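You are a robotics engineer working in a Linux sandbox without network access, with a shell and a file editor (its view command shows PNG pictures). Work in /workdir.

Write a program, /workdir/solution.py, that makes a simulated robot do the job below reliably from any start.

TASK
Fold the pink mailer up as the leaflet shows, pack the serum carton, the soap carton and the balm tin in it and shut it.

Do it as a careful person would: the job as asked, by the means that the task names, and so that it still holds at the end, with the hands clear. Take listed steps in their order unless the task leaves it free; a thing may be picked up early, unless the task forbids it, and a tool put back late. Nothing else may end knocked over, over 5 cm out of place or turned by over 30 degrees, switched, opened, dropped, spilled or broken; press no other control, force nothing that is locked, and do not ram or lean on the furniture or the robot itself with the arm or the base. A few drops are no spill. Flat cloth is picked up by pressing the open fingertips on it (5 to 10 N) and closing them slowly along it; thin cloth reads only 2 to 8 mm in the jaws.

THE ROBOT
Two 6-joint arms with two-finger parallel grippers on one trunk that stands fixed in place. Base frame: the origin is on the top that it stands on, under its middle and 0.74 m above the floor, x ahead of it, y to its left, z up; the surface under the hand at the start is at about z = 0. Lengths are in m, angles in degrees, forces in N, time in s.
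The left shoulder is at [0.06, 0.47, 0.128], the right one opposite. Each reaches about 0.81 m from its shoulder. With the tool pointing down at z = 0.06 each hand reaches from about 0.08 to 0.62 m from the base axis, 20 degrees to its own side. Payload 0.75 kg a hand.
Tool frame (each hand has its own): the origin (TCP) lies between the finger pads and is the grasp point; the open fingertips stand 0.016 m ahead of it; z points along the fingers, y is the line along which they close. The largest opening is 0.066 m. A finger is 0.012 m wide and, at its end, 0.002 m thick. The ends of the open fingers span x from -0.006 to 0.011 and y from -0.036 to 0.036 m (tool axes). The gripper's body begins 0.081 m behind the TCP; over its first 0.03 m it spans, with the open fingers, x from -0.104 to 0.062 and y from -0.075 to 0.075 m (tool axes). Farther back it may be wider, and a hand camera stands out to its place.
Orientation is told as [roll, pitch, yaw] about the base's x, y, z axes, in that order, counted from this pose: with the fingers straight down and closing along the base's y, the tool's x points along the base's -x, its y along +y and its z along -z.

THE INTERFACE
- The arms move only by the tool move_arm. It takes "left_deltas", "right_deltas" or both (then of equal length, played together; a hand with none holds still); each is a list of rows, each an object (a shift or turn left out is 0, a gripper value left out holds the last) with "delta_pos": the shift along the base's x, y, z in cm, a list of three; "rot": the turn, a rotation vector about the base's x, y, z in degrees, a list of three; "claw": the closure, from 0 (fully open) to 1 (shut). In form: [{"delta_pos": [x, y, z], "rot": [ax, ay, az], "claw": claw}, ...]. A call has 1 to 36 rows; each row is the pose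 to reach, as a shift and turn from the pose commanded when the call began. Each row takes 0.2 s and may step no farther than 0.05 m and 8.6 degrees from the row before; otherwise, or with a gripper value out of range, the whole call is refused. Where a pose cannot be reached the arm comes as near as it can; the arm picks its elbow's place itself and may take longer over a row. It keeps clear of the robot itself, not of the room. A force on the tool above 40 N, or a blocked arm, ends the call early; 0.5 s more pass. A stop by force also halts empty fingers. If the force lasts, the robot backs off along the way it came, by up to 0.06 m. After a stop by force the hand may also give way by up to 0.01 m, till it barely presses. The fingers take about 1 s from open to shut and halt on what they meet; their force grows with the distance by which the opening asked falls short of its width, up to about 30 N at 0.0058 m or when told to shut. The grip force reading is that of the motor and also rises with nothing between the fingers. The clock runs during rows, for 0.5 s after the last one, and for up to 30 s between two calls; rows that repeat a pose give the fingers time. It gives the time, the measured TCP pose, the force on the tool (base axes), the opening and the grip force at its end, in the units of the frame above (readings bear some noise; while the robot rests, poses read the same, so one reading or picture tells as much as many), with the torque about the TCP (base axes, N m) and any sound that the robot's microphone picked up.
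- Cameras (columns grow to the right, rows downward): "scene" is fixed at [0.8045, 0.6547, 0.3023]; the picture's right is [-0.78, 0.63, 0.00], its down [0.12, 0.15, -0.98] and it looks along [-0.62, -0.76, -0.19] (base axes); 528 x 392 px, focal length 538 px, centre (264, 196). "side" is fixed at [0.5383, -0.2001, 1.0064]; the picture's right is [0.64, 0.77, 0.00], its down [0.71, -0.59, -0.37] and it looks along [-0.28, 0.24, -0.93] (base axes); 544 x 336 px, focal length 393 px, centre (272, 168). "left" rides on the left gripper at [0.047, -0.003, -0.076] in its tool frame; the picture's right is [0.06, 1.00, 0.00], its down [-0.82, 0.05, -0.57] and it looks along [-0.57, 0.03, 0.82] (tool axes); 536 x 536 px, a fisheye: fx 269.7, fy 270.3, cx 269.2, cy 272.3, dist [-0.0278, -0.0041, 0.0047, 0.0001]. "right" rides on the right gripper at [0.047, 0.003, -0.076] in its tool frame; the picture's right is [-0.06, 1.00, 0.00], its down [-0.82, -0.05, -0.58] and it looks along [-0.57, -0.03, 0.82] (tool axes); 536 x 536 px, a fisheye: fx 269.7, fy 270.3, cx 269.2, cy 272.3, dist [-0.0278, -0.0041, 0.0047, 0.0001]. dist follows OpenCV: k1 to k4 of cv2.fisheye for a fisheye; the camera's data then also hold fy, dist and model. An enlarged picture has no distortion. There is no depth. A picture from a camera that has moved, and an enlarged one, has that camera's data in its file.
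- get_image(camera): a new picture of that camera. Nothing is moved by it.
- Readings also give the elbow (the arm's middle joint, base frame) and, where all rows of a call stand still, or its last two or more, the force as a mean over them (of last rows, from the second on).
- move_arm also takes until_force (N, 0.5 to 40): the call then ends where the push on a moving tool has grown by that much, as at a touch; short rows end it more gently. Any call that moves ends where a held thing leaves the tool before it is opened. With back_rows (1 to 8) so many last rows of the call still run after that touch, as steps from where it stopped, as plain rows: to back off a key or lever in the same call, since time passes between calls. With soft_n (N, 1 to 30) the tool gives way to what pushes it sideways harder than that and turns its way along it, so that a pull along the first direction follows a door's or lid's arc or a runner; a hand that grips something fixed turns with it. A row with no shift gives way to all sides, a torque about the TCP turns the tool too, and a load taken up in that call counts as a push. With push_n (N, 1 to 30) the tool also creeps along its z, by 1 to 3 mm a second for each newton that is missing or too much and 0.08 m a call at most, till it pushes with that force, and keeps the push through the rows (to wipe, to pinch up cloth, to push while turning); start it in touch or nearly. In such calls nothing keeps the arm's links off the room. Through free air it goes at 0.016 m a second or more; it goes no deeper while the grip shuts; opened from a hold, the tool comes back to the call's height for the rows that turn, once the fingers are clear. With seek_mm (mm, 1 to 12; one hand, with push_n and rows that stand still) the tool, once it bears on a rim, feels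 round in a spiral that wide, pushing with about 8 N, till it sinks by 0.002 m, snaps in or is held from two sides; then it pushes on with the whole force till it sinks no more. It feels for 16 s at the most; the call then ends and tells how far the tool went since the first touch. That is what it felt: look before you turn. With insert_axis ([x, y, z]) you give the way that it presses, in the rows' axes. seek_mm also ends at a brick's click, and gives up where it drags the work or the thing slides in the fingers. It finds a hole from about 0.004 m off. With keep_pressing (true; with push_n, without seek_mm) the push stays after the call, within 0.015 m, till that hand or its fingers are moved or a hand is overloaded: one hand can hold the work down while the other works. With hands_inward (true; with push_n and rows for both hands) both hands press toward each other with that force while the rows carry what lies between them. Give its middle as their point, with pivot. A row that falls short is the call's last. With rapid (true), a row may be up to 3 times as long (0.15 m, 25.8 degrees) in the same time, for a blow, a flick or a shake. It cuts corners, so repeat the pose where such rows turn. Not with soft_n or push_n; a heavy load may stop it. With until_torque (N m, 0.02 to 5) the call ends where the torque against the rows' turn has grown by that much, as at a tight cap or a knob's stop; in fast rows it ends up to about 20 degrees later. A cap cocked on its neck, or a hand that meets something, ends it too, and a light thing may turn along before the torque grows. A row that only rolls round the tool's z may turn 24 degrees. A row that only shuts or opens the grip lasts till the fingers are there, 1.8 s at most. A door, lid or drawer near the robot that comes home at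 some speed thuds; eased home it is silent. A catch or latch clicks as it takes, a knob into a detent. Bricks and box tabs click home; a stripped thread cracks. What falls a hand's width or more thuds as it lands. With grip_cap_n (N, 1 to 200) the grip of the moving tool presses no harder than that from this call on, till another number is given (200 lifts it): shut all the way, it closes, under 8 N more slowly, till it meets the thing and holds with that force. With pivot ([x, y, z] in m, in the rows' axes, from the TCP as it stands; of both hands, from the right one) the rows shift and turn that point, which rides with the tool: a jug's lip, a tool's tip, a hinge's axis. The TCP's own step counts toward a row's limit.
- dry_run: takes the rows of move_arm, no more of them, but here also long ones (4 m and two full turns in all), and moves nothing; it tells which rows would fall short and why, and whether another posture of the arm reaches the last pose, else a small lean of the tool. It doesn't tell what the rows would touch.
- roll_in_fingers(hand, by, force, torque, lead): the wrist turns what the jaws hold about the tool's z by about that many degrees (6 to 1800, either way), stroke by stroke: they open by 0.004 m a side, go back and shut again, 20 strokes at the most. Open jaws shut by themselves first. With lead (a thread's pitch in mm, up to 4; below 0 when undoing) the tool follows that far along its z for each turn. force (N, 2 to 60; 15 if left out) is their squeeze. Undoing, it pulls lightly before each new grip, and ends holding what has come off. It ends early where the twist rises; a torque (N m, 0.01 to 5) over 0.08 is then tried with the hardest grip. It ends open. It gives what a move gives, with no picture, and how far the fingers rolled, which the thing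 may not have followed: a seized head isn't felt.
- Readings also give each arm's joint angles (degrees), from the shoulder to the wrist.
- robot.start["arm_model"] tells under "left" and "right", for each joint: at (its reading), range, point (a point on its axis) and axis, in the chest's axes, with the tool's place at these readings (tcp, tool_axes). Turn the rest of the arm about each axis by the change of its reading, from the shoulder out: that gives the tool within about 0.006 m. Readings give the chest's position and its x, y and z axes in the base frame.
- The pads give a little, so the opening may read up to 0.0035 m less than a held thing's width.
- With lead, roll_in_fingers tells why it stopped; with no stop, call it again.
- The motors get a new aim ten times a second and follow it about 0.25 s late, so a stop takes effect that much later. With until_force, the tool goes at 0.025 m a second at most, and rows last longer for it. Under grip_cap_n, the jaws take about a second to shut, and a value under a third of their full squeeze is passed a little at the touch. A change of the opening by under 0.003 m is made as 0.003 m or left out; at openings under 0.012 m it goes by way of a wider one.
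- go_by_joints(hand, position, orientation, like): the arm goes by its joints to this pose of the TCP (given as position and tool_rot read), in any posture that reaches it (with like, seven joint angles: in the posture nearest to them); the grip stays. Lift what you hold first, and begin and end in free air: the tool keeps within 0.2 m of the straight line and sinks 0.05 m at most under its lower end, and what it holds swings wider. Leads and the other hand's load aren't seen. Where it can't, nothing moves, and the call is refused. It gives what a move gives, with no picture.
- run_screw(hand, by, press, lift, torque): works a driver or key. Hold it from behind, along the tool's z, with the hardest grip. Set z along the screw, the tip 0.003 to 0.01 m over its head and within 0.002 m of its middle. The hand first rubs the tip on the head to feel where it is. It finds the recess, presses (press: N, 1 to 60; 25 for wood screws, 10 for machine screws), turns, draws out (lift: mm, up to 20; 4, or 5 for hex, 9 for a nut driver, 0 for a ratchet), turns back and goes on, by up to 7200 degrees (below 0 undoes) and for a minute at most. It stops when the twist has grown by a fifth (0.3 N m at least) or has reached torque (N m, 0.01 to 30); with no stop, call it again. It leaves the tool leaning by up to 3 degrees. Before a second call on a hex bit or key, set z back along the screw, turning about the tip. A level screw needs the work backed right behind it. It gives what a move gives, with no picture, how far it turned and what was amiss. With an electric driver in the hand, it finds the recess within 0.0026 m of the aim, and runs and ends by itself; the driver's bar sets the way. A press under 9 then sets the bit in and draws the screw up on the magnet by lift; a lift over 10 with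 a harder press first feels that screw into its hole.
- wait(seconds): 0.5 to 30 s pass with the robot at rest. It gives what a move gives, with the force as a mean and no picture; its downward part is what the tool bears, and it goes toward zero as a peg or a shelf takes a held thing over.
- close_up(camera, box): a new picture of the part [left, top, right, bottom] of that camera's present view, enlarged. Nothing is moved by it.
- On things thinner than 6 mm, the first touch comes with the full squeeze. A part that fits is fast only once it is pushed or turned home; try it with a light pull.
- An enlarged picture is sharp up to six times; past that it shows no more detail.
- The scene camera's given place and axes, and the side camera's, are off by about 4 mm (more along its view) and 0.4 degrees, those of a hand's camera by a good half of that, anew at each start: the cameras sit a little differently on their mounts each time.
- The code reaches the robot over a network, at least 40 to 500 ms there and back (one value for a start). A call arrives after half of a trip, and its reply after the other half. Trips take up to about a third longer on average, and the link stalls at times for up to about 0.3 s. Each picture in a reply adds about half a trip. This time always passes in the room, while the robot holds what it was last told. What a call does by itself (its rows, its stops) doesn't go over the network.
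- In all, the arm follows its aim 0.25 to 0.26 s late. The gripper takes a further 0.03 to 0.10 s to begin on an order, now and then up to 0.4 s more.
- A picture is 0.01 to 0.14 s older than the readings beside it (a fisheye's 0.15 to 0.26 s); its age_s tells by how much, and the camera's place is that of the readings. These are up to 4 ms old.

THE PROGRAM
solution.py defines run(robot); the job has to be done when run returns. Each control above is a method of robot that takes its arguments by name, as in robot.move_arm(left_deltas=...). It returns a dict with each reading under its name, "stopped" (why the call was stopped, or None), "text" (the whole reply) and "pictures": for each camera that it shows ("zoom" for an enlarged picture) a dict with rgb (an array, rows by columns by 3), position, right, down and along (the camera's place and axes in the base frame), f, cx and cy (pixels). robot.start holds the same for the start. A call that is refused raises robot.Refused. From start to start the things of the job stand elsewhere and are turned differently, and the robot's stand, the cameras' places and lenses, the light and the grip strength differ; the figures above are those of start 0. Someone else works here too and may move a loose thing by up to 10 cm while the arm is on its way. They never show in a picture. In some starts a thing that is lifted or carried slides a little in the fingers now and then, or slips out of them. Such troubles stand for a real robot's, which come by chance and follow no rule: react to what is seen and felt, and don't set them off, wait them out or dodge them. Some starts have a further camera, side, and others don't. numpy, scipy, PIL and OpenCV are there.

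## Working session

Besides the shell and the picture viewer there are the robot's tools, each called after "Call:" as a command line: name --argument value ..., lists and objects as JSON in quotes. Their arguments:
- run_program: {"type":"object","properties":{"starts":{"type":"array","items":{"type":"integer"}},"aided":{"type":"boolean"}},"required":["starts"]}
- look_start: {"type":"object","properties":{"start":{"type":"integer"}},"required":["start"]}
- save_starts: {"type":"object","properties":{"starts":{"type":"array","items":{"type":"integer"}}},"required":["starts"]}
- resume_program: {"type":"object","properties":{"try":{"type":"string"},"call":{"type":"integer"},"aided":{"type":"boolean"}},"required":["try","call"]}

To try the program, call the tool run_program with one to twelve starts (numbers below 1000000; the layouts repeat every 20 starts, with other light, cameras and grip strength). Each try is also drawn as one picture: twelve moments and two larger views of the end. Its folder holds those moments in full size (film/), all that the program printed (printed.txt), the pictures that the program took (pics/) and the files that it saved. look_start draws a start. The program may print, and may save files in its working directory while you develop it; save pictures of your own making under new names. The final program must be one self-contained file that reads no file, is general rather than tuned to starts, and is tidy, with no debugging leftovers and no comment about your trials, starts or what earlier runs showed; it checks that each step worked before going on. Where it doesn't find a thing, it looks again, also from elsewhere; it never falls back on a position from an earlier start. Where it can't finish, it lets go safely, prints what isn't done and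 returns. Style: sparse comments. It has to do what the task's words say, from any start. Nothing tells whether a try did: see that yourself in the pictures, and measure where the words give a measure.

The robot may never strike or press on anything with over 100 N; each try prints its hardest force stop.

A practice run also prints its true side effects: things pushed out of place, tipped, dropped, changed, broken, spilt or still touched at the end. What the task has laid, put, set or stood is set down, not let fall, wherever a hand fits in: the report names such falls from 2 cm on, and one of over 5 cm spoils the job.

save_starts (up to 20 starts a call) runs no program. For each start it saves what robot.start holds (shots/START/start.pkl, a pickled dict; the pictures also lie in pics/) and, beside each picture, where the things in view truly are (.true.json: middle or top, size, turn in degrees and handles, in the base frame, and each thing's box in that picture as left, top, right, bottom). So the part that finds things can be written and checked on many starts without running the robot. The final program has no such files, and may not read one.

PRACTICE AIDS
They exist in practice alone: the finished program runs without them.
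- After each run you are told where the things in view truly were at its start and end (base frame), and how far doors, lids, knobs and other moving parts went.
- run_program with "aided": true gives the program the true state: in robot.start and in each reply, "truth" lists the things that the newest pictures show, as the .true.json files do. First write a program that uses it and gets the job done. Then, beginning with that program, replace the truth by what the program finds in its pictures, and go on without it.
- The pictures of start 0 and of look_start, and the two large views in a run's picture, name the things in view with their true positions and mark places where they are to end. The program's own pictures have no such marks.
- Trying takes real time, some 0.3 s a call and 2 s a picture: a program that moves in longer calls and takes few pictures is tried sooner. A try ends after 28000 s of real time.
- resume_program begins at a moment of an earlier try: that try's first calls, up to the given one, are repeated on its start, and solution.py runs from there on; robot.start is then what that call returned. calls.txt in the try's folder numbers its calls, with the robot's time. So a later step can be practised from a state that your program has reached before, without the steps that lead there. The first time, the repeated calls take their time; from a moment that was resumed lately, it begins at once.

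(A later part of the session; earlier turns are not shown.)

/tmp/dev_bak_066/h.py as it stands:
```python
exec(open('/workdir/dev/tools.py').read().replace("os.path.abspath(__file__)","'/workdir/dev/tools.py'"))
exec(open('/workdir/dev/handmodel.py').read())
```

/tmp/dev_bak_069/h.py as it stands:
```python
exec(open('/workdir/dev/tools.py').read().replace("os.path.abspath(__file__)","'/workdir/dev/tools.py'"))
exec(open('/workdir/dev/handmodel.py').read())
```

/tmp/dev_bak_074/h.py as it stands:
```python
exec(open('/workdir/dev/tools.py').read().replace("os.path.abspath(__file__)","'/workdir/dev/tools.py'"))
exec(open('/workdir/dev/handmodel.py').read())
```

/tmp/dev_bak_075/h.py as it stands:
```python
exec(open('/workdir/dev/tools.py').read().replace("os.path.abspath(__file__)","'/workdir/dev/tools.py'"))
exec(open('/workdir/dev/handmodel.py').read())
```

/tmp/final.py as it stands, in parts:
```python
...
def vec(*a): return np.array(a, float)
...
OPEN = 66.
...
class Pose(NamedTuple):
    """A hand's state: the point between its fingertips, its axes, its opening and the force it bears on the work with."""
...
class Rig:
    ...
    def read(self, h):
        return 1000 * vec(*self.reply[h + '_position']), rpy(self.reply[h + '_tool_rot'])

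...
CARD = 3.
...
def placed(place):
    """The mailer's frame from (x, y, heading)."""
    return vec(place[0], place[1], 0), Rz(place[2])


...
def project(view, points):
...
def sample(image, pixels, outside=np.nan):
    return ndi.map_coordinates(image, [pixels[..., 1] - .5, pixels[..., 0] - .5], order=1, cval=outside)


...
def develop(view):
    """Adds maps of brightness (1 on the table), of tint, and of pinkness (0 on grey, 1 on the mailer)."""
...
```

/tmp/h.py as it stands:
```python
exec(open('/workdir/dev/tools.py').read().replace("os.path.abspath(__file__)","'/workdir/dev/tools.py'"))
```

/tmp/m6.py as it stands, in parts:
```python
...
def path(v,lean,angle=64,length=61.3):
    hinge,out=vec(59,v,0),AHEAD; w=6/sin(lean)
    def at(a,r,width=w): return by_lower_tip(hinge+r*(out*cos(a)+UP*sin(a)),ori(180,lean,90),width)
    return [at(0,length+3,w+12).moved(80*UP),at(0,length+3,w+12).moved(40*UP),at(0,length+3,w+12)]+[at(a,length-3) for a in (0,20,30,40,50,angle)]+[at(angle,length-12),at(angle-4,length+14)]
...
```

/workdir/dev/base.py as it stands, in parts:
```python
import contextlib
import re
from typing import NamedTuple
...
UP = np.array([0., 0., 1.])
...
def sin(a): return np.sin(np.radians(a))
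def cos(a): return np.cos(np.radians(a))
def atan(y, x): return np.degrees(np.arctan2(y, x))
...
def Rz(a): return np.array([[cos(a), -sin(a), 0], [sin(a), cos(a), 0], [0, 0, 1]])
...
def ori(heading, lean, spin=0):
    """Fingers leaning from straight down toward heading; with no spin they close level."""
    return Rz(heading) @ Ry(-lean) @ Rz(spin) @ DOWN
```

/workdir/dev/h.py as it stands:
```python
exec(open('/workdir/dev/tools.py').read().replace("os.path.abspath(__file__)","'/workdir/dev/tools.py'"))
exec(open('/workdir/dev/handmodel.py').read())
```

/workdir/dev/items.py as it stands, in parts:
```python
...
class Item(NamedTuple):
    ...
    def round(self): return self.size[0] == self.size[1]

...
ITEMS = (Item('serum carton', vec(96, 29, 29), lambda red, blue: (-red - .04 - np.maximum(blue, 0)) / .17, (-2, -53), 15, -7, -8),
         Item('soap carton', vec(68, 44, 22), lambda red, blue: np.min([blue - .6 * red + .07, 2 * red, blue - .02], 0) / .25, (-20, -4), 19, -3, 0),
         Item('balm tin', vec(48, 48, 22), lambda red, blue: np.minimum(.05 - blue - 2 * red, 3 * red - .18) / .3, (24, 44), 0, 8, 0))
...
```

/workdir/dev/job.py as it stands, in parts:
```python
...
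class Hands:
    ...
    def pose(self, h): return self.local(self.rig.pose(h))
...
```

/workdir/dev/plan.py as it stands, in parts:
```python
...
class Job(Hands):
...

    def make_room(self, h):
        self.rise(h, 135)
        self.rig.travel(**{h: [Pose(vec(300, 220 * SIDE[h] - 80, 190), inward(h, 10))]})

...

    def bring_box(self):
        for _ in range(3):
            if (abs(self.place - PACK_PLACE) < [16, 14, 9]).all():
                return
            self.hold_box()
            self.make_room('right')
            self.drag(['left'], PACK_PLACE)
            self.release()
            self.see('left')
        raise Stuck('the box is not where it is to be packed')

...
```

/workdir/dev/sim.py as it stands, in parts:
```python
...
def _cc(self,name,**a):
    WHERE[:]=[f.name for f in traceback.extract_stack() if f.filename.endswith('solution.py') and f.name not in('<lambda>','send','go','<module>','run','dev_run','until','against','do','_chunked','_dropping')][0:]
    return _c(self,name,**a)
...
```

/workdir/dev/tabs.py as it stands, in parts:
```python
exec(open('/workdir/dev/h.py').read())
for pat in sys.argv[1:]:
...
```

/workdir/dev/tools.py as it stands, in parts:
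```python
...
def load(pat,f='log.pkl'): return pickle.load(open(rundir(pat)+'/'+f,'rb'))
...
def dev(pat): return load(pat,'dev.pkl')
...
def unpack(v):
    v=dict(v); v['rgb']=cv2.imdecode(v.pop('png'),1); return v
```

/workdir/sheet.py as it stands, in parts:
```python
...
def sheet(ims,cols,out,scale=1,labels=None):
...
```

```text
Starting a step anew, as stopped in row 1 (left hand): the force on the tool passed its limit at 47 N (the readings are from after the stop); the commanded pose is now the measured one
Starting a step anew, as the balm tin is not between the fingers
Starting a step anew, as stopped in row 5 (left hand): the force on the tool passed its limit at 47 N (the readings are from after the stop); the commanded pose is now the measured one
Starting a step anew, as stopped in row 5 (left hand): the force on the tool passed its limit at 43 N (the readings are from after the stop); the commanded pose is now the measured one
STUCK in pack_balm the mailer cannot be made out
Starting a step anew, as the mailer cannot be made out
Starting a step anew, as the mailer cannot be made out
Starting a step anew, as the mailer cannot be made out
Starting a step anew, as the mailer cannot be made out
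Starting a step anew, as the mailer cannot be made out
Starting a step anew, as the mailer cannot be made out
Starting a step anew, as the mailer cannot be made out
STUCK in fold_tuck the mailer cannot be made out

start 103: the program ran to its end; ended at 1417 s after 885 calls; force stops 0; side effects: order soap was dropped, not set down; order balm was dropped, not set down; soap carton was let fall 9 cm into its place; balm tin was let fall 8 cm into its place; picture: runs/076_start103/film.png
truly, at the start (base frame, m): pink mailer middle [0.247, -0.126, 0.002], turned 105.0 degrees; serum carton middle [0.191, 0.237, 0.024], turned 98.0 degrees; pink mailer inside top [0.243, -0.127, 0.003], turned 105.0 degrees; soap carton middle [0.26, 0.247, 0.02], turned 91.0 degrees; balm tin middle [0.335, 0.245, 0.02], turned 95.0 degrees; pink mailer front wall middle [0.334, -0.103, 0.002], turned to 0.0 degrees (shut 90.0, open 0.0); order board middle [0.263, 0.243, 0.005], turned 95.0 degrees; pink mailer right front ear middle [0.302, 0.014, 0.002], turned to -0.0 degrees (shut 90.0, open 0.0); pink mailer left front ear middle [0.363, -0.221, 0.002], turned to -0.0 degrees (shut 90.0, open 0.0); pink mailer right outer wall middle [0.215, -0.001, 0.002], turned to -0.0 degrees (shut 90.0, open 0.0); pink mailer right wall top middle [0.206, 0.032, 0.002], turned to 0.0 degrees (shut 90.0, open 0.0); pink mailer left outer wall middle [0.28, -0.251, 0.002], turned to -0.0 degrees (shut 90.0, open 0.0); pink mailer back wall middle [0.16, -0.148, 0.002], turned to -0.0 degrees (shut 90.0, open 0.0); pink mailer right inner wall middle [0.198, 0.064, 0.002], turned to 0.0 degrees (shut 90.0, open 0.0); pink mailer left wall top middle [0.288, -0.283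, 0.002], turned to 0.0 degrees (shut 90.0, open 0.0); pink mailer right back ear middle [0.131, -0.031, 0.002], turned to 0.0 degrees (shut 90.0, open 0.0)
truly, at the end (base frame, m): pink mailer middle [0.237, -0.013, 0.002], turned 88.0 degrees; serum carton middle [0.232, -0.065, 0.018], turned -4.0 degrees; pink mailer inside top [0.233, -0.013, 0.003], turned 88.0 degrees; soap carton middle [0.252, 0.126, 0.011], turned -2.0 degrees; balm tin middle [0.268, 0.058, 0.027], turned 0.0 degrees; pink mailer left wall top middle [0.234, -0.109, 0.062], turned to 93.6 degrees (shut 90.0, open 0.0); pink mailer right back ear middle [0.208, 0.083, 0.03], turned to 89.5 degrees (shut 90.0, open 0.0); pink mailer left front ear middle [0.267, -0.11, 0.031], turned to 89.5 degrees (shut 90.0, open 0.0); pink mailer left outer wall middle [0.233, -0.112, 0.032], turned to 89.6 degrees (shut 90.0, open 0.0); pink mailer left lid wing middle [0.234, -0.099, 0.038], turned to 92.5 degrees (shut 90.0, open 0.0); pink mailer left inner wall middle [0.234, -0.105, 0.032], turned to 85.7 degrees (shut 90.0, open 0.0); pink mailer right wall top middle [0.241, 0.082, 0.062], turned to 92.6 degrees (shut 90.0, open 0.0); pink mailer left back ear middle [0.201, -0.107, 0.03], turned to 89.5 degrees (shut 90.0, open 0.0); pink mailer right outer wall middle [0.241, 0.085, 0.032], turned to 89.6 degrees (shut 90.0, open 0.0); pink mailer right inner wall middle [0.24, 0.078, 0.032], turned to 86.7 degrees (shut 90.0, open 0.0); pink mailer right lid wing middle [0.24, 0.073, 0.038], turned to 91.8 degrees (shut 90.0, open 0.0)
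truly, parts that move: pink mailer front wall turns from 90 (shut) to 0 (open) degrees: 0 at the start, 0 to 161.1 on the way, 89.1 at the end; pink mailer right front ear turns from 90 (shut) to 0 (open) degrees: -0 at the start, -78.5 to 172 on the way, 89.5 at the end; pink mailer left front ear turns from 90 (shut) to 0 (open) degrees: -0 at the start, -78.5 to 172 on the way, 89.5 at the end; pink mailer right outer wall turns from 90 (shut) to 0 (open) degrees: -0 at the start, -0.1 to 90.4 on the way, 89.6 at the end; pink mailer right wall top turns from 90 (shut) to 0 (open) degrees: 0 at the start, -0.1 to 98.1 on the way, 92.6 at the end; pink mailer left outer wall turns from 90 (shut) to 0 (open) degrees: -0 at the start, -0.1 to 90.4 on the way, 89.6 at the end; pink mailer back wall turns from 90 (shut) to 0 (open) degrees: -0 at the start, -0 to 92.3 on the way, 91.2 at the end; pink mailer right inner wall turns from 90 (shut) to 0 (open) degrees: 0 at the start, 0 to 98.8 on the way, 86.7 at the end
calibrated [7, 8] [ 247.6 -129.2   14.1] 0.6 0.97
dev drop pack_serum 149
Starting a step anew, as dev drop
dev drop pack_soap 132
Starting a step anew, as dev drop
Starting a step anew, as the soap carton cannot be got at
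Starting a step anew, as the soap carton cannot be got at
Starting a step anew, as the soap carton cannot be got at
Starting a step anew, as the soap carton cannot be got at
Starting a step anew, as the soap carton cannot be got at
Starting a step anew, as the soap carton cannot be got at
STUCK in pack_soap the soap carton cannot be got at
dev drop pack_balm 101
Starting a step anew, as dev drop
Starting a step anew, as the balm tin is nowhere to be seen
Starting a step anew, as the balm tin is nowhere to be seen
Starting a step anew, as the balm tin is nowhere to be seen
Starting a step anew, as the balm tin is nowhere to be seen
Starting a step anew, as the balm tin is nowhere to be seen
Starting a step anew, as the balm tin is nowhere to be seen
STUCK in pack_balm the balm tin is nowhere to be seen
DONE shut
```

```bash
cd /workdir; cat > /tmp/d1.py <<'E'
exec(open('/workdir/dev/h.py').read())
run=sys.argv[1]
for f in sorted(glob.glob(f'/workdir/runs/{run}_start*')):
    pat=os.path.basename(f); d=dev(pat)
    drops=[l.split()[2:] for l in open(f+'/printed.txt') if l.startswith('dev drop')]
    for step,v in drops:
        L=[L for L in d['looks'] if L['step']==step and L['tag']=='item']
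        # first item look after the drop
        idx=[i for i,e in enumerate(d['log'],1) if any(n=='_dropping' for n,_ in e['stack'][-2:]) and i>d['marks'][step]['calls'] and e['aim']['left'][2]==66 and 'find' not in [n for n,_ in e['stack']] and 'pack' in [n for n,_ in e['stack']] and 'make_room' not in [n for n,_ in e['stack']] and 'bring_box' not in [n for n,_ in e['stack']]]
        k=[j for j,l in enumerate(L) if l['call']>idx[0]][0]
        name=L[0]['names'][0]
        for l in L[k:]:
            if name in l['fresh']: break
        t=l['fresh'].get(name) or l['truth'][name]; p,R=placed(l['place']); c=R.T@(1000*vec(*t['centre'])+np.r_[d['gauge'][:2],0]-p)
        print(pat,step[5:].ljust(5),v.rjust(3),'at',c.round(),'yaw',t['yaw'],'tilt',t['tilt'],'looks',len(L)-k,'idx',d['looks'].index(L[k]) if False else [i for i,x in enumerate(d['looks']) if x is L[k]][0],''.join('x.'[x['out'] is None] for x in L[k:k+20]))
E
python3 /tmp/d1.py 076; python3 - <<'E'
exec(open('/workdir/dev/h.py').read())
d=dev('076_start93'); print([L['truth']['balm tin'] for L in d['looks']][-1])
E
```

```text
076_start100 serum  72 at [17. 54. 46.] yaw -5.0 tilt 90 looks 63 idx 32 .x.x.x.x.x.x.xx...x.
076_start100 soap  119 at [ 19. 121.  11.] yaw 2.0 tilt 0 looks 6 idx 113 xxxxxx
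076_start100 balm   90 at [34. 61. 27.] yaw -14.0 tilt 133 looks 42 idx 131 ....................
076_start101 serum 124 at [ 30. 126.  15.] yaw -2.0 tilt 0 looks 4 idx 30 xxxx
076_start101 soap   85 at [ 11. 169.  11.] yaw -13.0 tilt 180 looks 49 idx 42 xx.xxxxxxxxxxxxxx.xx
076_start101 balm  137 at [-31. 114.  24.] yaw 169.0 tilt 86 looks 42 idx 111 ....................
076_start102 serum  89 at [ 32. 147.  15.] yaw -1.0 tilt 180 looks 49 idx 30 xxxxxxxxxxxxxxxxxxxx
076_start102 soap  117 at [ 24. 113.  22.] yaw -1.0 tilt 90 looks 42 idx 131 ....................
076_start102 balm  126 at [ 41. 135.  47.] yaw 23.0 tilt 52 looks 9 idx 182 xxxxxxxxx
076_start103 serum 149 at [ 35. 151.  15.] yaw 6.0 tilt 0 looks 3 idx 31 xxx
076_start103 soap  132 at [ 18. 138.  11.] yaw -2.0 tilt 180 looks 49 idx 41 xxxxxxxxxxxxxxxxxxxx
076_start103 balm  101 at [32. 71. 27.] yaw 1.0 tilt 86 looks 42 idx 99 ....................
076_start92 serum 148 at [ 35. 152.  15.] yaw 1.0 tilt 0 looks 2 idx 30 xx
076_start92 soap   81 at [19. 93. 75.] yaw 0.0 tilt 3 looks 37 idx 39 x...................
076_start92 balm  125 at [ 27. 247.  20.] yaw 53.0 tilt 0 looks 2 idx 85 xx
076_start93 serum 135 at [ 32. 133.  15.] yaw 2.0 tilt 0 looks 2 idx 30 xx
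076_start93 soap  136 at [ 26. 132.  11.] yaw -1.0 tilt 0 looks 3 idx 39 xxx
076_start93 balm   72 at [-23.  49.  14.] yaw 176.0 tilt 180 looks 42 idx 51 ....................
076_start94 serum  75 at [18. 53. 46.] yaw -3.0 tilt 90 looks 7 idx 39 .x...xx
076_start94 soap  102 at [ 25. 147.  11.] yaw 1.0 tilt 180 looks 45 idx 54 xxxxxxxxxxxxxxxx.xxx
076_start94 balm   77 at [10. 48. 14.] yaw -128.0 tilt 180 looks 42 idx 123 ....................
076_start95 serum 120 at [ 28. 117.  15.] yaw -1.0 tilt 0 looks 3 idx 35 xxx
076_start95 soap  135 at [ 26. 134.  11.] yaw -2.0 tilt 0 looks 3 idx 46 xxx
076_start95 balm   98 at [17. 44. 14.] yaw -84.0 tilt 180 looks 42 idx 59 ....................
076_start96 serum  84 at [15. 48. 46.] yaw 9.0 tilt 90 looks 7 idx 32 .x...xx
076_start96 soap  139 at [ 25. 122.  11.] yaw 0.0 tilt 0 looks 3 idx 47 xxx
076_start96 balm  136 at [ 41. 158.  16.] yaw 40.0 tilt 15 looks 7 idx 58 xxxxxxx
076_start97 serum 147 at [ 41. 149.  15.] yaw -1.0 tilt 0 looks 4 idx 31 .xxx
076_start97 soap  116 at [ 23. 127.  11.] yaw 0.0 tilt 0 looks 20 idx 42 xxxxxxxxxxxxxxxxxxxx
076_start97 balm  122 at [ 37. 161.  11.] yaw -33.0 tilt 180 looks 42 idx 91 ....................
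076_start98 serum  86 at [ 23. 115.  15.] yaw 0.0 tilt 90 looks 4 idx 32 xxxx
076_start98 soap  149 at [ 20. 129.  22.] yaw -2.0 tilt 90 looks 41 idx 44 xxxxxxxxxxxxxxxxxxxx
076_start98 balm  149 at [ 35. 213.  20.] yaw -22.0 tilt 180 looks 42 idx 109 ....................
076_start99 serum  93 at [ 29. 173.  24.] yaw -2.0 tilt 90 looks 2 idx 32 xx
076_start99 soap   81 at [11. 41. 14.] yaw 0.0 tilt 180 looks 42 idx 41 ....................
076_start99 balm   96 at [35. 76. 46.] yaw 3.0 tilt 76 looks 42 idx 92 ....................
{'name': 'balm tin', 'centre': [0.219, 0.035, 0.014], 'size': [0.048, 0.048, 0.022], 'yaw': 176.0, 'tilt': 180, 'foot_top_z': [0.003, 0.025]}
```

```bash
cd /workdir; cat > /tmp/d2.py <<'E'
exec(open('/workdir/dev/h.py').read())
def crop(pat,idx,half=70):
    d=dev(pat); L=d['looks'][idx]; v=unpack(L['views'][0]); t=L['truth'][L['names'][0]]; c=1000*vec(*t['centre'])
    for k in range(idx,idx+3):
        if L['names'][0] in d['looks'][k]['fresh']: c=1000*vec(*d['looks'][k]['fresh'][L['names'][0]]['centre']); break
    x,y=project(v,c).round().astype(int); im=np.pad(v['rgb'],((200,200),(200,200),(0,0)))
    return cv2.resize(np.clip(im[y+200-half:y+200+half,x+200-half:x+200+half]*1.4,0,255).astype(np.uint8),(280,280),interpolation=cv2.INTER_CUBIC)
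S=[('100',32),('100',131),('101',42),('101',111),('102',30),('102',131),('102',182),('103',41),('103',99),('92',39),('93',51),('94',54),('94',123),('95',59),('96',58),('97',91),('98',44),('98',109),('99',41),('99',92)]
ims=[]
for s,i in S:
    d=dev('076_start'+s); idx=[k for k in range(i,i+12) if d['looks'][k]['tag']=='item'][1 if d['looks'][i]['out'] is None else 0]
    ims.append(crop('076_start'+s,idx))
sheet(ims,5,'/workdir/v/a.png',1,['%s %d'%x for x in S])
E
python3 /tmp/d2.py
```

```text
(no output)
```

View /workdir/v/a.png

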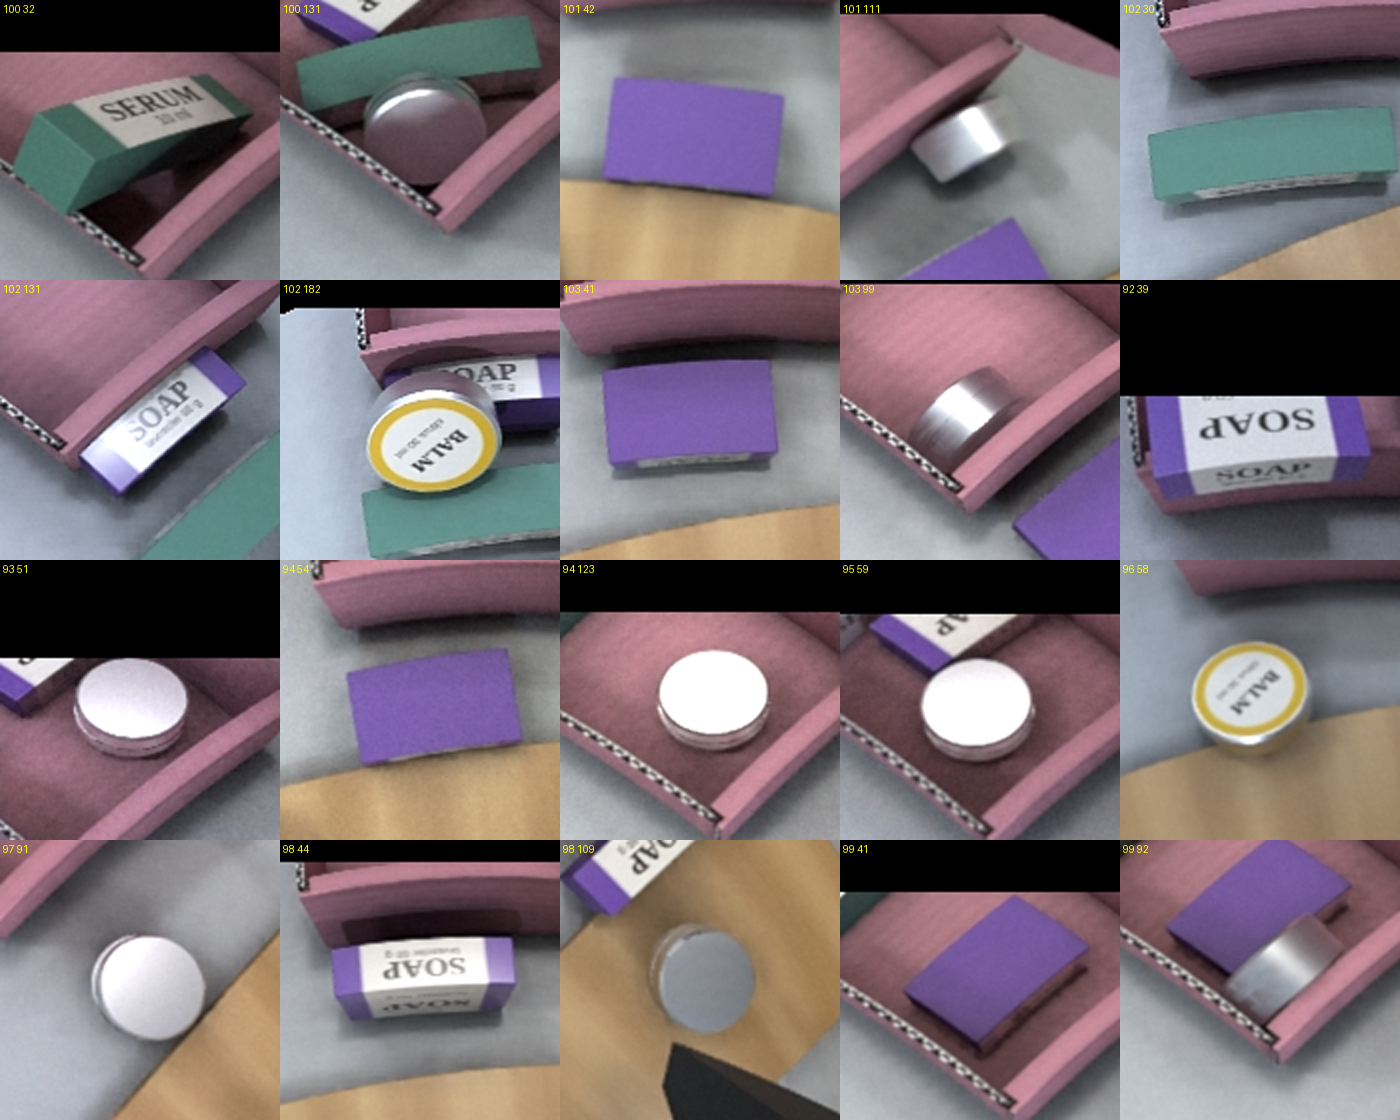

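```bash
cd /workdir; grep -n "def develop" -A22 dev/vision.py; grep -n "def project" -A16 dev/vision.py; grep -n "def sample" -A10 dev/vision.py; cat > /tmp/d3.py <<'E'
exec(open('/workdir/dev/h.py').read())
out=[]
for f in sorted(glob.glob('/workdir/runs/07[56]_start*')):
    pat=os.path.basename(f); d=dev(pat); seen=set()
    for i,L in enumerate(d['looks']):
        if L['tag']!='item': continue
        name=L['names'][0]; t=L['fresh'].get(name); fresh=t is not None; t=t or L['truth'][name]
        c=1000*vec(*t['centre'])+np.r_[d['gauge'][:2],0]; hand=L['poses']['left'][0]
        key=(name,tuple((c/4).round()),tuple((hand/12).round()))
        if key in seen: continue
        seen.add(key)
        others=[(1000*vec(*L['truth'][n]['centre'])) for n in [it.name for it in ITEMS] if n!=name and n in L['truth']]
        out.append(dict(pat=pat,i=i,name=name,c=c,yaw=t['yaw'],tilt=t['tilt'],fresh=fresh,hand=hand,view=L['views'][0],place=L['place'],others=others))
pickle.dump(out,open('/tmp/itemset.pkl','wb')); print(len(out))
import collections
print(collections.Counter((o['name'][:4],o['fresh'],int(round(o['tilt']/15)*15),int(o['c'][2]/5)*5) for o in out).most_common(60))
E
python3 /tmp/d3.py
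```

```text
34:def develop(view):
35-    """Adds maps of brightness (1 on the table), of tint, and of pinkness (0 on grey, 1 on the mailer)."""
36-    rgb = cv2.GaussianBlur(view['rgb'].astype(np.float32), (0, 0), .7) + 6
37-    red, blue, light = np.log(rgb[..., 0] / rgb[..., 1]), np.log(rgb[..., 2] / rgb[..., 1]), rgb.mean(2)
38-    lit = light > .6 * np.percentile(light, 85)
39-    grey = lit & (red < np.percentile(red[lit], 5) + .2)
40-    red, blue = red - np.median(red[grey]), blue - np.median(blue[grey])
41-    pink = np.clip((red + 2 * np.minimum(blue, 0) + 3 * np.minimum(red - blue, 0)) / .4, 0, 1.3)
42-    return dict(view, light=light / np.percentile(light[lit], 60), tint=(red, blue), pink=pink)
43-
44-
45-def flat_blank(scale):
46-    mask = np.zeros((int(640 * scale),) * 2, np.float32)
47-    for *_, outline in PANELS.values():
48-        cv2.fillPoly(mask, [np.round(((outline[:, ::-1] + 320) * scale - .5) * 16).astype(np.int32)], 1, shift=4)
49-    return mask
50-
51-
52-def rim_points():
53-    mask, points, normals = flat_blank(2), [], []
54-    def solid(p): return mask[int((p[0] + 320) * 2), int((p[1] + 320) * 2)] > 0
55-    for *_, outline in PANELS.values():
56-        for a, b in zip(outline, np.roll(outline, -1, 0)):
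3:def project(view, points):
4-    x, y, z = np.moveaxis((points - view['position']) @ view['axes'], -1, 0)
5-    if view.get('model') == 'fisheye':
6-        r = np.hypot(x, y) + 1e-9
7-        t = np.arctan2(r, z)
8-        s = t * np.polyval([*view['dist'][::-1], 1], t * t) / r
9-    else:
10-        s = 1 / np.maximum(z, 1.)
11-    return np.stack([view['cx'] + view['f'] * x * s, view['cy'] + view.get('fy', view['f']) * y * s], -1)
12-
13-
14-def rays(view, pixels):
15-    x, y = (pixels[..., 0] - view['cx']) / view['f'], (pixels[..., 1] - view['cy']) / view.get('fy', view['f'])
16-    z = np.ones_like(x)
17-    if view.get('model') == 'fisheye':
18-        t = r = np.hypot(x, y) + 1e-9
19-        for _ in range(5):
26:def sample(image, pixels, outside=np.nan):
27-    return ndi.map_coordinates(image, [pixels[..., 1] - .5, pixels[..., 0] - .5], order=1, cval=outside)
28-
29-
30-def shifted(view, change):
31-    return dict(view, position=view['position'] + change[:3], axes=rv(change[3:6]) @ view['axes'])
32-
33-
34-def develop(view):
35-    """Adds maps of brightness (1 on the table), of tint, and of pinkness (0 on grey, 1 on the mailer)."""
36-    rgb = cv2.GaussianBlur(view['rgb'].astype(np.float32), (0, 0), .7) + 6
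508
[(('soap', True, 180, 10), 69), (('balm', True, 0, 20), 53), (('seru', True, 0, 20), 51), (('balm', True, 180, 10), 49), (('soap', True, 0, 20), 47), (('soap', True, 90, 20), 29), (('seru', True, 90, 15), 28), (('soap', True, 0, 10), 23), (('seru', True, 105, 45), 22), (('seru', True, 180, 15), 18), (('seru', True, 0, 15), 18), (('balm', True, 135, 25), 16), (('balm', True, 180, 20), 15), (('balm', True, 90, 20), 13), (('balm', True, 75, 45), 12), (('balm', True, 90, 25), 11), (('soap', False, 180, 10), 10), (('balm', True, 0, 10), 7), (('seru', True, 90, 45), 6), (('soap', False, 0, 20), 3), (('balm', False, 0, 20), 2), (('balm', True, 15, 15), 2), (('seru', True, 90, 20), 2), (('balm', True, 45, 45), 1), (('soap', True, 0, 75), 1)]
```

```bash
cd /workdir; cp dev/items.py /tmp/items_old.py; cat > dev/items.py <<'E'


# ---------------------------------------------------------------- the things to pack

BOARD = 9.


class Item(NamedTuple):
    name: str
    size: np.ndarray
    ink: callable   # how much a tint is that of its print
    spot: tuple     # its place in the box
    lean: float     # the hand leans away from the lid and tilts away from its neighbour
    tilt: float
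    off: float      # where it is gripped along its length
    roll: int = 0   # the quarter turns about its length that a fall has given it

    @property
    def tin(self): return self.name.endswith('tin')

    @property
    def round(self): return self.tin and self.roll != 1

    @property
    def grip(self): return Pose(vec(self.off, 0, 9), ori(180, self.lean, 180), min(self.size[1] + 26, OPEN))

    def rolled(self, roll): return self._replace(roll=roll, size=self.size[[0, 2, 1]] if roll == 1 else self.size)

    def skin(self):
        """Points on its print (0), on its label (1) and just outside its print (2), each with the way it shows.
        On the tin's bare metal, the edges stand for the print."""
        a, b, high = self.size / [2, 2, 1]
        rows, ring = [], [vec(cos(t), sin(t)) for t in range(0, 360, 15)]
        if self.round:
            radii = ((8, 1), (16, 1), (23.5, 0), (8, 2), (16, 2), (20, 2)) if self.roll else ((10, 1), (16.7, 1), (18.7, 0), (20.6, 0), (22.6, 2))
            rows = [(*r * way, high, *UP, kind) for way in ring for r, kind in radii]
        elif self.tin:
            for (x, z), s in itertools.product(ring, (1, -1)):
                rows += [(a * x, s * b, a + a * z, *shows, 0) for shows in ((x, 0, z), (0, s, 0))]
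                rows += [(a * x, s * b / 2, a + a * z, x, 0, z, 1), (a * x, s * (b + 4), a + a * z, 2 * x, -s, 2 * z, 2)]
        else:
            for s in (1, -1):
                for x, label in ((.25 * a, 1), (.68 * a - 1, 1), (.68 * a + 1, 0), (a - 1, 0)):
                    rows += [(s * x, y, high, *UP, label * (self.roll < 2)) for y in np.linspace(-1, 1, 4) * (b - 1 - 2 * label)]
                    rows += [(s * x, t * b, z, 0, t, 0, label * (self.roll != t)) for t in (1, -1) for z in (1 + 2 * label, high - 4)]
                for z, out in ((0, 1), (high, -1)):
                    rows += [(s * x, t * (b + 1), z, 0, t * out, 0, 2) for t in (1, -1) for x in (.76 * a, .92 * a)]
                    rows += [(s * (a + 1), y, z, s * out, 0, 0, 2) for y in (-b / 2, b / 2)]
                rows += [(s * a, y, z, s, 0, 0, 0) for y in (1 - b, b - 1) for z in (1, high - 4)]
        rows = vec(*rows)
        return rows[:, :3], rows[:, 3:6], rows[:, 6]


ITEMS = (Item('serum carton', vec(96, 29, 29), lambda red, blue: (-red - .04 - np.maximum(blue, 0)) / .17, (-2, -53), 15, -7, -8),
         Item('soap carton', vec(68, 44, 22), lambda red, blue: np.min([blue - .6 * red + .07, 2 * red, blue - .02], 0) / .25, (-20, -4), 19, -3, 0),
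         Item('balm tin', vec(48, 48, 22), lambda red, blue: np.minimum(.05 - blue - 2 * red, 3 * red - .18) / .3, (24, 44), 0, 8, 0))


class Finder:
    """Rates poses of an item by how well its print and white label fall on those colours in a view."""

    def __init__(self, item, view):
        red, blue = view['tint']
        self.item, self.view, self.skin, self.bare = item, view, item.skin(), item.tin and item.roll
        self.ink = item.ink(red, blue).clip(0, 1) * (view['light'] > .16)
        self.white = (1.4 - np.hypot(red, blue) / .22).clip(0, 1) * (view['light'] / .5).clip(.3, 1)
        if self.bare:
            slope = np.linalg.norm([ndi.gaussian_gradient_magnitude(c, 1) for c in (np.log(view['light'] + .3), red / 2, blue / 2)], axis=0)
            self.ink = (slope / .025 - .3).clip(0, 1)

    def rate(self, P, R):
        points, normals, kinds = self.skin
        points, normals = P[:, None] + points @ R.swapaxes(1, 2), normals @ R.swapaxes(1, 2)
        sight, at = self.view['position'] - points, project(self.view, points)
        weight = ((normals * sight).sum(-1) / np.linalg.norm(sight, axis=-1)).clip(1e-6, .4)
        ink, white, spill = (np.average(sample(image, at[:, kinds == k], 0), 1, weight[:, kinds == k])
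                             for k, image in enumerate((self.ink, self.white, self.ink)))
        if self.bare:
            return ink * np.sqrt(white) * (1 - spill)
        return ink ** (1 - (self.item.roll < 2) / 2) * white ** ((self.item.roll < 2) / 2) * (1 - .3 * spill)

    def climb(self, p, R, free):
        """Improves a pose by the free ones of its own shifts x, y, z and turns about them; gives its rating first."""
        moves = np.stack(np.meshgrid(*[(0, 1, -1) if f else (0,) for f in free]), -1).reshape(-1, 6)
        for step in (4, 4, 2, 2, 2, 2, 1, 1, 1, 1, .5, .5, .5, .25, .25):
            P, turns = p + step * moves[:, :3] @ R.T, R @ Rotation.from_rotvec(step * moves[:, 3:], degrees=True).as_matrix()
            rating = self.rate(P, turns)
            p, R = P[rating.argmax()], turns[rating.argmax()]
        return rating.max(), p, R

    def leads(self):
        """Groups of poses to be rated, one for each of the likeliest places."""
        length, _, high = self.item.size
        x, y = np.meshgrid(np.arange(100, 480, 2.), np.arange(-180, 460, 2.))
        at = project(self.view, np.stack([x, y, 0 * x + BOARD + high], -1))
        top, arm, reach = sample(self.ink, at, 0), 0 if self.item.tin else .42 * length, 20 if self.item.tin else 8
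        if self.bare:
            top = ndi.uniform_filter(top, 27) * ndi.uniform_filter(sample(self.white, at, 0), 9)
            peaks = np.argsort(-(top * (top == ndi.maximum_filter(top, 11))).ravel())[:24]
            places = np.c_[x.ravel(), y.ravel()][peaks]
        else:
            blobs = ndi.label(cv2.dilate(top, np.ones((3, 3))) > .4)[0]
            places = [(x[blobs == k].mean(), y[blobs == k].mean()) for k in 1 + np.argsort(-np.bincount(blobs.ravel())[1:])[:5]]
        shifts = np.stack(np.meshgrid(*[np.arange(-reach, reach + 1, 2 if self.item.round else 4)] * 2, 0), -1).reshape(-1, 3)
        turns = np.repeat([Rz(a) for a in ([0] if self.item.round else range(0, 180, 12) if self.item.tin else range(0, 360, 6))], len(shifts), 0)
        for place in places:
            yield vec(*place, BOARD) + (arm * (self.item.roll < 2)) * turns[:, :, 0] + np.resize(shifts, (len(turns), 3)), turns

    def search(self):
        """The best rating within the left hand's part of the table, with the place and axes that give it."""
        free, found = (1, 1, 0, 0, 0, not self.item.round), [(0, None, None)]
        for P, turns in self.leads():
            i = self.rate(P, turns).argmax()
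            found.append(self.climb(P[i], turns[i], free))
        rating, p, R = max(found, key=lambda pose: pose[0])
        if rating > .3 and not self.on_board(p):
            rating, p, R = self.climb(vec(*p[:2], CARD / 2), R, free)
        return rating, p, R

    def on_board(self, p):
        ring = project(self.view, p + (self.item.size[0] / 2 + 8) * vec(*[Rz(a)[0] for a in range(0, 360, 5)]))
        red, blue = (sample(tint, ring, 0) for tint in self.view['tint'])
        return ((red > .12) & (blue < -.15)).mean() > .2
E
sed -i 's/^import re$/import itertools\nimport re/' dev/base.py
cat > /tmp/e1.py <<'E'
exec(open('/workdir/dev/h.py').read())
S=pickle.load(open('/tmp/itemset.pkl','rb')); which=sys.argv[1]; import time
sel=[o for o in S if o['name'].startswith(which) and o['fresh']]
if len(sys.argv)>2: sel=[o for o in sel if eval(sys.argv[2])]
for o in sel:
    it=[i for i in ITEMS if i.name==o['name']][0]; v=develop(unpack(o['view'])); out=''; res=[]
    uv=project(v,o['c']); t0=time.time()
    for roll in (0,1,2):
        r,p,R=Finder(it.rolled(roll),v).search(); res.append(r)
        e=(p-o['c'])[:2] if p is not None else vec(999,999)
        out+=' | %.2f %4.0f,%4.0f %s'%(r,*e,'%4.0f'%((atan(R[1,0],R[0,0])-o['yaw']+90)%180-90) if p is not None else '    ')
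    print(o['pat'][2:].replace('_start','s'),'%3d'%o['i'],'t%3d z%2d'%(o['tilt'],o['c'][2]),'hz%3d'%o['hand'][2],'px%4d,%4d'%tuple(uv),out,' best',np.argmax(res),'%.1fs'%(time.time()-t0))
E
python3 /tmp/e1.py soap "o['pat'][:3]=='076' and o['c'][2]<19 or o['tilt']>30" | awk 'NR%2==0' | head -80
```

```text
6s100 115 t  0 z11 hz149 px 261,  89  | 0.72   -0,  -0   -2 | 0.65   -3,  10   -2 | 0.16   34,  -0  -51  best 0 0.2s
6s100 118 t  0 z11 hz 56 px 277, 216  | 0.67   -2,  -9    1 | 0.57   -0,  -4  -22 | 0.16   20, -13  -85  best 0 0.2s
6s101  42 t180 z11 hz149 px 281, 104  | 0.61   44, -29  -31 | 0.61  -39, -20   44 | 0.86    6,   1    0  best 2 0.1s
6s101  44 t180 z11 hz 49 px 258, 304  | 0.55  -15, -35   62 | 0.56  -20, -33   46 | 0.77    7,  -1    3  best 2 0.2s
6s101  52 t180 z11 hz 49 px 266, 305  | 0.61   51, -23  -27 | 0.59   29, -11    7 | 0.75    4,  -0   -2  best 2 0.5s
6s102 131 t 90 z22 hz150 px 251,  42  | 0.48   -9, -20  -88 | 0.48   27,  -5  -40 | 0.41   -8,  -2   33  best 0 0.1s
6s102 133 t 90 z22 hz148 px 232, -38  | 0.00  999, 999      | 0.00  999, 999      | 0.00  999, 999       best 0 0.0s
6s102 135 t 90 z22 hz151 px 370, 109  | 0.44   51,   4  -10 | 0.71   -2,   7    0 | 0.25  -10,   4  -33  best 1 0.2s
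6s102 140 t 90 z22 hz149 px 233, -38  | 0.00  999, 999      | 0.00  999, 999      | 0.00  999, 999       best 0 0.0s
6s102 147 t 90 z22 hz151 px 232, -37  | 0.00  999, 999      | 0.00  999, 999      | 0.00  999, 999       best 0 0.0s
6s102 164 t 90 z22 hz151 px 238,   8  | 0.42   39,  -4  -40 | 0.48   27,  11  -12 | 0.52   -2,  -2    0  best 2 0.1s
6s103  42 t180 z11 hz 56 px 285, 300  | 0.63   54,  10   26 | 0.60   29,  -5   -1 | 0.94    2,  -0   -0  best 2 0.5s
6s103  45 t180 z11 hz 49 px 312, 128  | 0.61  -42,  11  -15 | 0.59  -32,   8    9 | 0.98    4,  -0   -1  best 2 0.1s
6s103  49 t180 z11 hz150 px 272,  76  | 0.60  -51,   5   -7 | 0.58  -45,  24  -23 | 0.89    3,  -1   -0  best 2 0.1s
6s103  51 t180 z11 hz 47 px 301, 131  | 0.62  -45,   3   -2 | 0.61  -34,  -6    6 | 0.99    4,   0   -0  best 2 0.1s
6s103  59 t180 z11 hz 49 px 291, 126  | 0.62  -45,  11  -14 | 0.61  -32,  -7    7 | 0.98    4,  -0   -1  best 2 0.1s
6s92  42 t180 z14 hz150 px 243,  57  | 0.53   43, -15  -30 | 0.46   39,  -4   -4 | 0.88   -2,  -0    0  best 2 0.2s
6s92  44 t180 z14 hz151 px 297, 164  | 0.49   49,   5    7 | 0.55   53,   7    0 | 0.91    0,   1    0  best 2 0.2s
6s92  46 t180 z14 hz148 px 250, -23  | 0.00  999, 999      | 0.00  999, 999      | 0.00  999, 999       best 0 0.0s
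6s92  51 t180 z14 hz149 px 295, 165  | 0.49   48,   2    1 | 0.48   40,   8    0 | 0.92    0,   1    0  best 2 0.1s
6s92  66 t180 z14 hz151 px 305,  78  | 0.49   46,  13   19 | 0.52   46,  11    3 | 0.88   -3,   1    0  best 2 0.1s
6s92  71 t180 z14 hz150 px 226, -58  | 0.00  999, 999      | 0.00  999, 999      | 0.00  999, 999       best 0 0.0s
6s93  39 t  0 z11 hz149 px 257,  69  | 0.77    0,   0   -1 | 0.67   -3,  -2    0 | 0.15   37,  -5  -78  best 0 0.3s
6s93  42 t  0 z11 hz 48 px 286, 222  | 0.91    0,   0    0 | 0.55   56, -11   -8 | 0.17  -46, -15  -80  best 0 0.5s
6s94  56 t180 z11 hz149 px 254,  96  | 0.62   46, -10  -19 | 0.60   31, -27  -41 | 0.78   -6,   2   -1  best 2 0.2s
6s94  66 t180 z11 hz149 px 258, 101  | 0.62   46, -10  -16 | 0.60   33, -29  -42 | 0.78   -5,   2   -0  best 2 0.1s
6s94  74 t180 z11 hz149 px 258, 109  | 0.60   37, -22  -33 | 0.60   35, -31  -43 | 0.79   -4,   1    1  best 2 0.1s
6s94  78 t180 z11 hz149 px 259, 112  | 0.61   42, -15  -24 | 0.61   37, -30  -41 | 0.80   -6,   2    1  best 2 0.1s
6s94  85 t180 z11 hz 49 px 278, 291  | 0.56   16, -38  -71 | 0.58   33, -39  -57 | 0.75   -6,  -3    4  best 2 0.3s
6s94  93 t180 z11 hz151 px 241, 118  | 0.63    7, -36   90 | 0.61  -15, -27  -88 | 0.80   -3,   1    0  best 2 0.1s
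6s94  95 t180 z11 hz 50 px 239, 295  | 0.56   14, -37  -78 | 0.55   11, -39  -56 | 0.76   -2,  -3   -2  best 2 0.5s
6s94  97 t180 z11 hz 49 px 239, 287  | 0.58  -19, -37   84 | 0.56   10, -41  -62 | 0.74   -1,  -3   -2  best 2 0.5s
6s94 100 t180 z11 hz 50 px 238, 297  | 0.57   -6, -39   71 | 0.62   -4, -48  -86 | 0.75   -1,  -3   -2  best 2 0.5s
6s94 103 t180 z11 hz 50 px 272, 308  | 0.56   10, -41  -86 | 0.61   19, -47  -80 | 0.72   -8,  -3   -2  best 2 0.3s
6s94 105 t180 z11 hz 50 px 286, 304  | 0.57   19, -40  -61 | 0.63   20, -47  -89 | 0.74   -4,  -3    3  best 2 0.2s
6s94 111 t180 z11 hz 50 px 232, 308  | 0.55  -27, -43   67 | 0.55    9, -43  -70 | 0.72   -2,  -3   -2  best 2 0.2s
6s94 113 t180 z11 hz 47 px 245, 319  | 0.55  -15, -48   73 | 0.61   -9, -50  -88 | 0.75   -4,  -3    0  best 2 0.4s
6s94 118 t180 z11 hz 51 px 260, 311  | 0.56   16, -44   89 | 0.64   19, -47  -89 | 0.72   -6,  -3    3  best 2 0.3s
6s95  48 t  0 z11 hz150 px 265,  93  | 0.79    0,   0    1 | 0.65   -2,  11    0 | 0.26   -1, -14   -5  best 0 0.4s
6s96  47 t  0 z11 hz149 px 262,  62  | 0.69    1,   4    0 | 0.65   -2,   4   -1 | 0.17   24,  18  -48  best 0 0.2s
6s96  50 t  0 z11 hz 56 px 279, 214  | 0.67   -2,  -0   -1 | 0.54   57,   8   -2 | 0.15   22,  -4   82  best 0 0.2s
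6s97  44 t  0 z11 hz150 px 353,  73  | 0.82   -4,   0    0 | 0.65    2,   4  -14 | 0.45   -3,   1   -0  best 0 0.2s
6s97  47 t  0 z11 hz 49 px 273, 221  | 0.91   -5,  -2    0 | 0.54  -64,  12   -9 | 0.16   21,  -7  -68  best 0 0.4s
6s97  64 t  0 z11 hz149 px 356,  73  | 0.84   -3,   2    1 | 0.65    3,  13    2 | 0.22   30,  -7  -88  best 0 0.2s
6s97  76 t  0 z11 hz152 px 354,  80  | 0.79   -3,   1    1 | 0.61    3,   5  -12 | 0.23   29,  14  -89  best 0 0.2s
6s98  44 t 90 z22 hz150 px 265,  59  | 0.60    1, -11    2 | 0.88   -0,  -1   -1 | 0.17   20, -11  -84  best 1 0.2s
6s98  47 t 90 z22 hz 56 px 296, 221  | 0.58    4,  -1   -4 | 0.71   -4,   0   -0 | 0.21   22, -29   36  best 1 0.3s
6s98  56 t 90 z22 hz150 px 272,  77  | 0.58   -3,  -8   -3 | 0.70   -1,   2   -1 | 0.12   23, -13  -72  best 1 0.2s
6s98  60 t 90 z22 hz150 px 272,  81  | 0.59   -0,  -8    0 | 0.69   -1,   2    0 | 0.15   36, -10  -41  best 1 0.2s
6s98  62 t 90 z22 hz 50 px 299, 227  | 0.57   -2,  -8    0 | 0.68    1,   1    0 | 0.22    8,  -5   12  best 1 0.4s
6s98  68 t 90 z22 hz150 px 274,  87  | 0.56   -0, -12   10 | 0.69   -1,   2    0 | 0.15   36,  -9  -46  best 1 0.2s
6s98  83 t 90 z22 hz150 px 342, 126  | 0.47   34, -26  -54 | 0.55   52, -27  -38 | 0.35   -7,  -3  -39  best 1 0.1s
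6s98  85 t 90 z22 hz151 px 410, 172  | 0.49    3,  19  -90 | 0.48   -9,  -2  -44 | 0.59    5,   3    0  best 2 0.1s
6s98  87 t 90 z22 hz150 px 253,  54  | 0.54    2, -15   14 | 0.64   -0,  -1    2 | 0.15   26,  -9  -78  best 1 0.2s
6s99  41 t180 z14 hz149 px 262, -10  | 0.21   12,  58   86 | 0.26   48,  45   29 | 0.11   12,  34   87  best 1 0.1s
6s99  43 t180 z14 hz147 px 238, -74  | 0.00  999, 999      | 0.00  999, 999      | 0.00  999, 999       best 0 0.0s
6s99  45 t180 z14 hz150 px 308,  62  | 0.42   32,   0    0 | 0.41   36,  11    4 | 0.90   -2,   0    0  best 2 0.1s
6s99  53 t180 z14 hz150 px 268, -34  | 0.00  999, 999      | 0.29   16, 113  -85 | 0.00  999, 999       best 1 0.0s
6s99  56 t180 z14 hz151 px 253,  38  | 0.47   44, -12  -22 | 0.44   45,   2    4 | 0.81   -2,   0    1  best 2 0.1s
6s99  59 t180 z14 hz152 px 311,  60  | 0.42   32,   1    1 | 0.40   36,  10    2 | 0.90   -2,   0    1  best 2 0.1s
```

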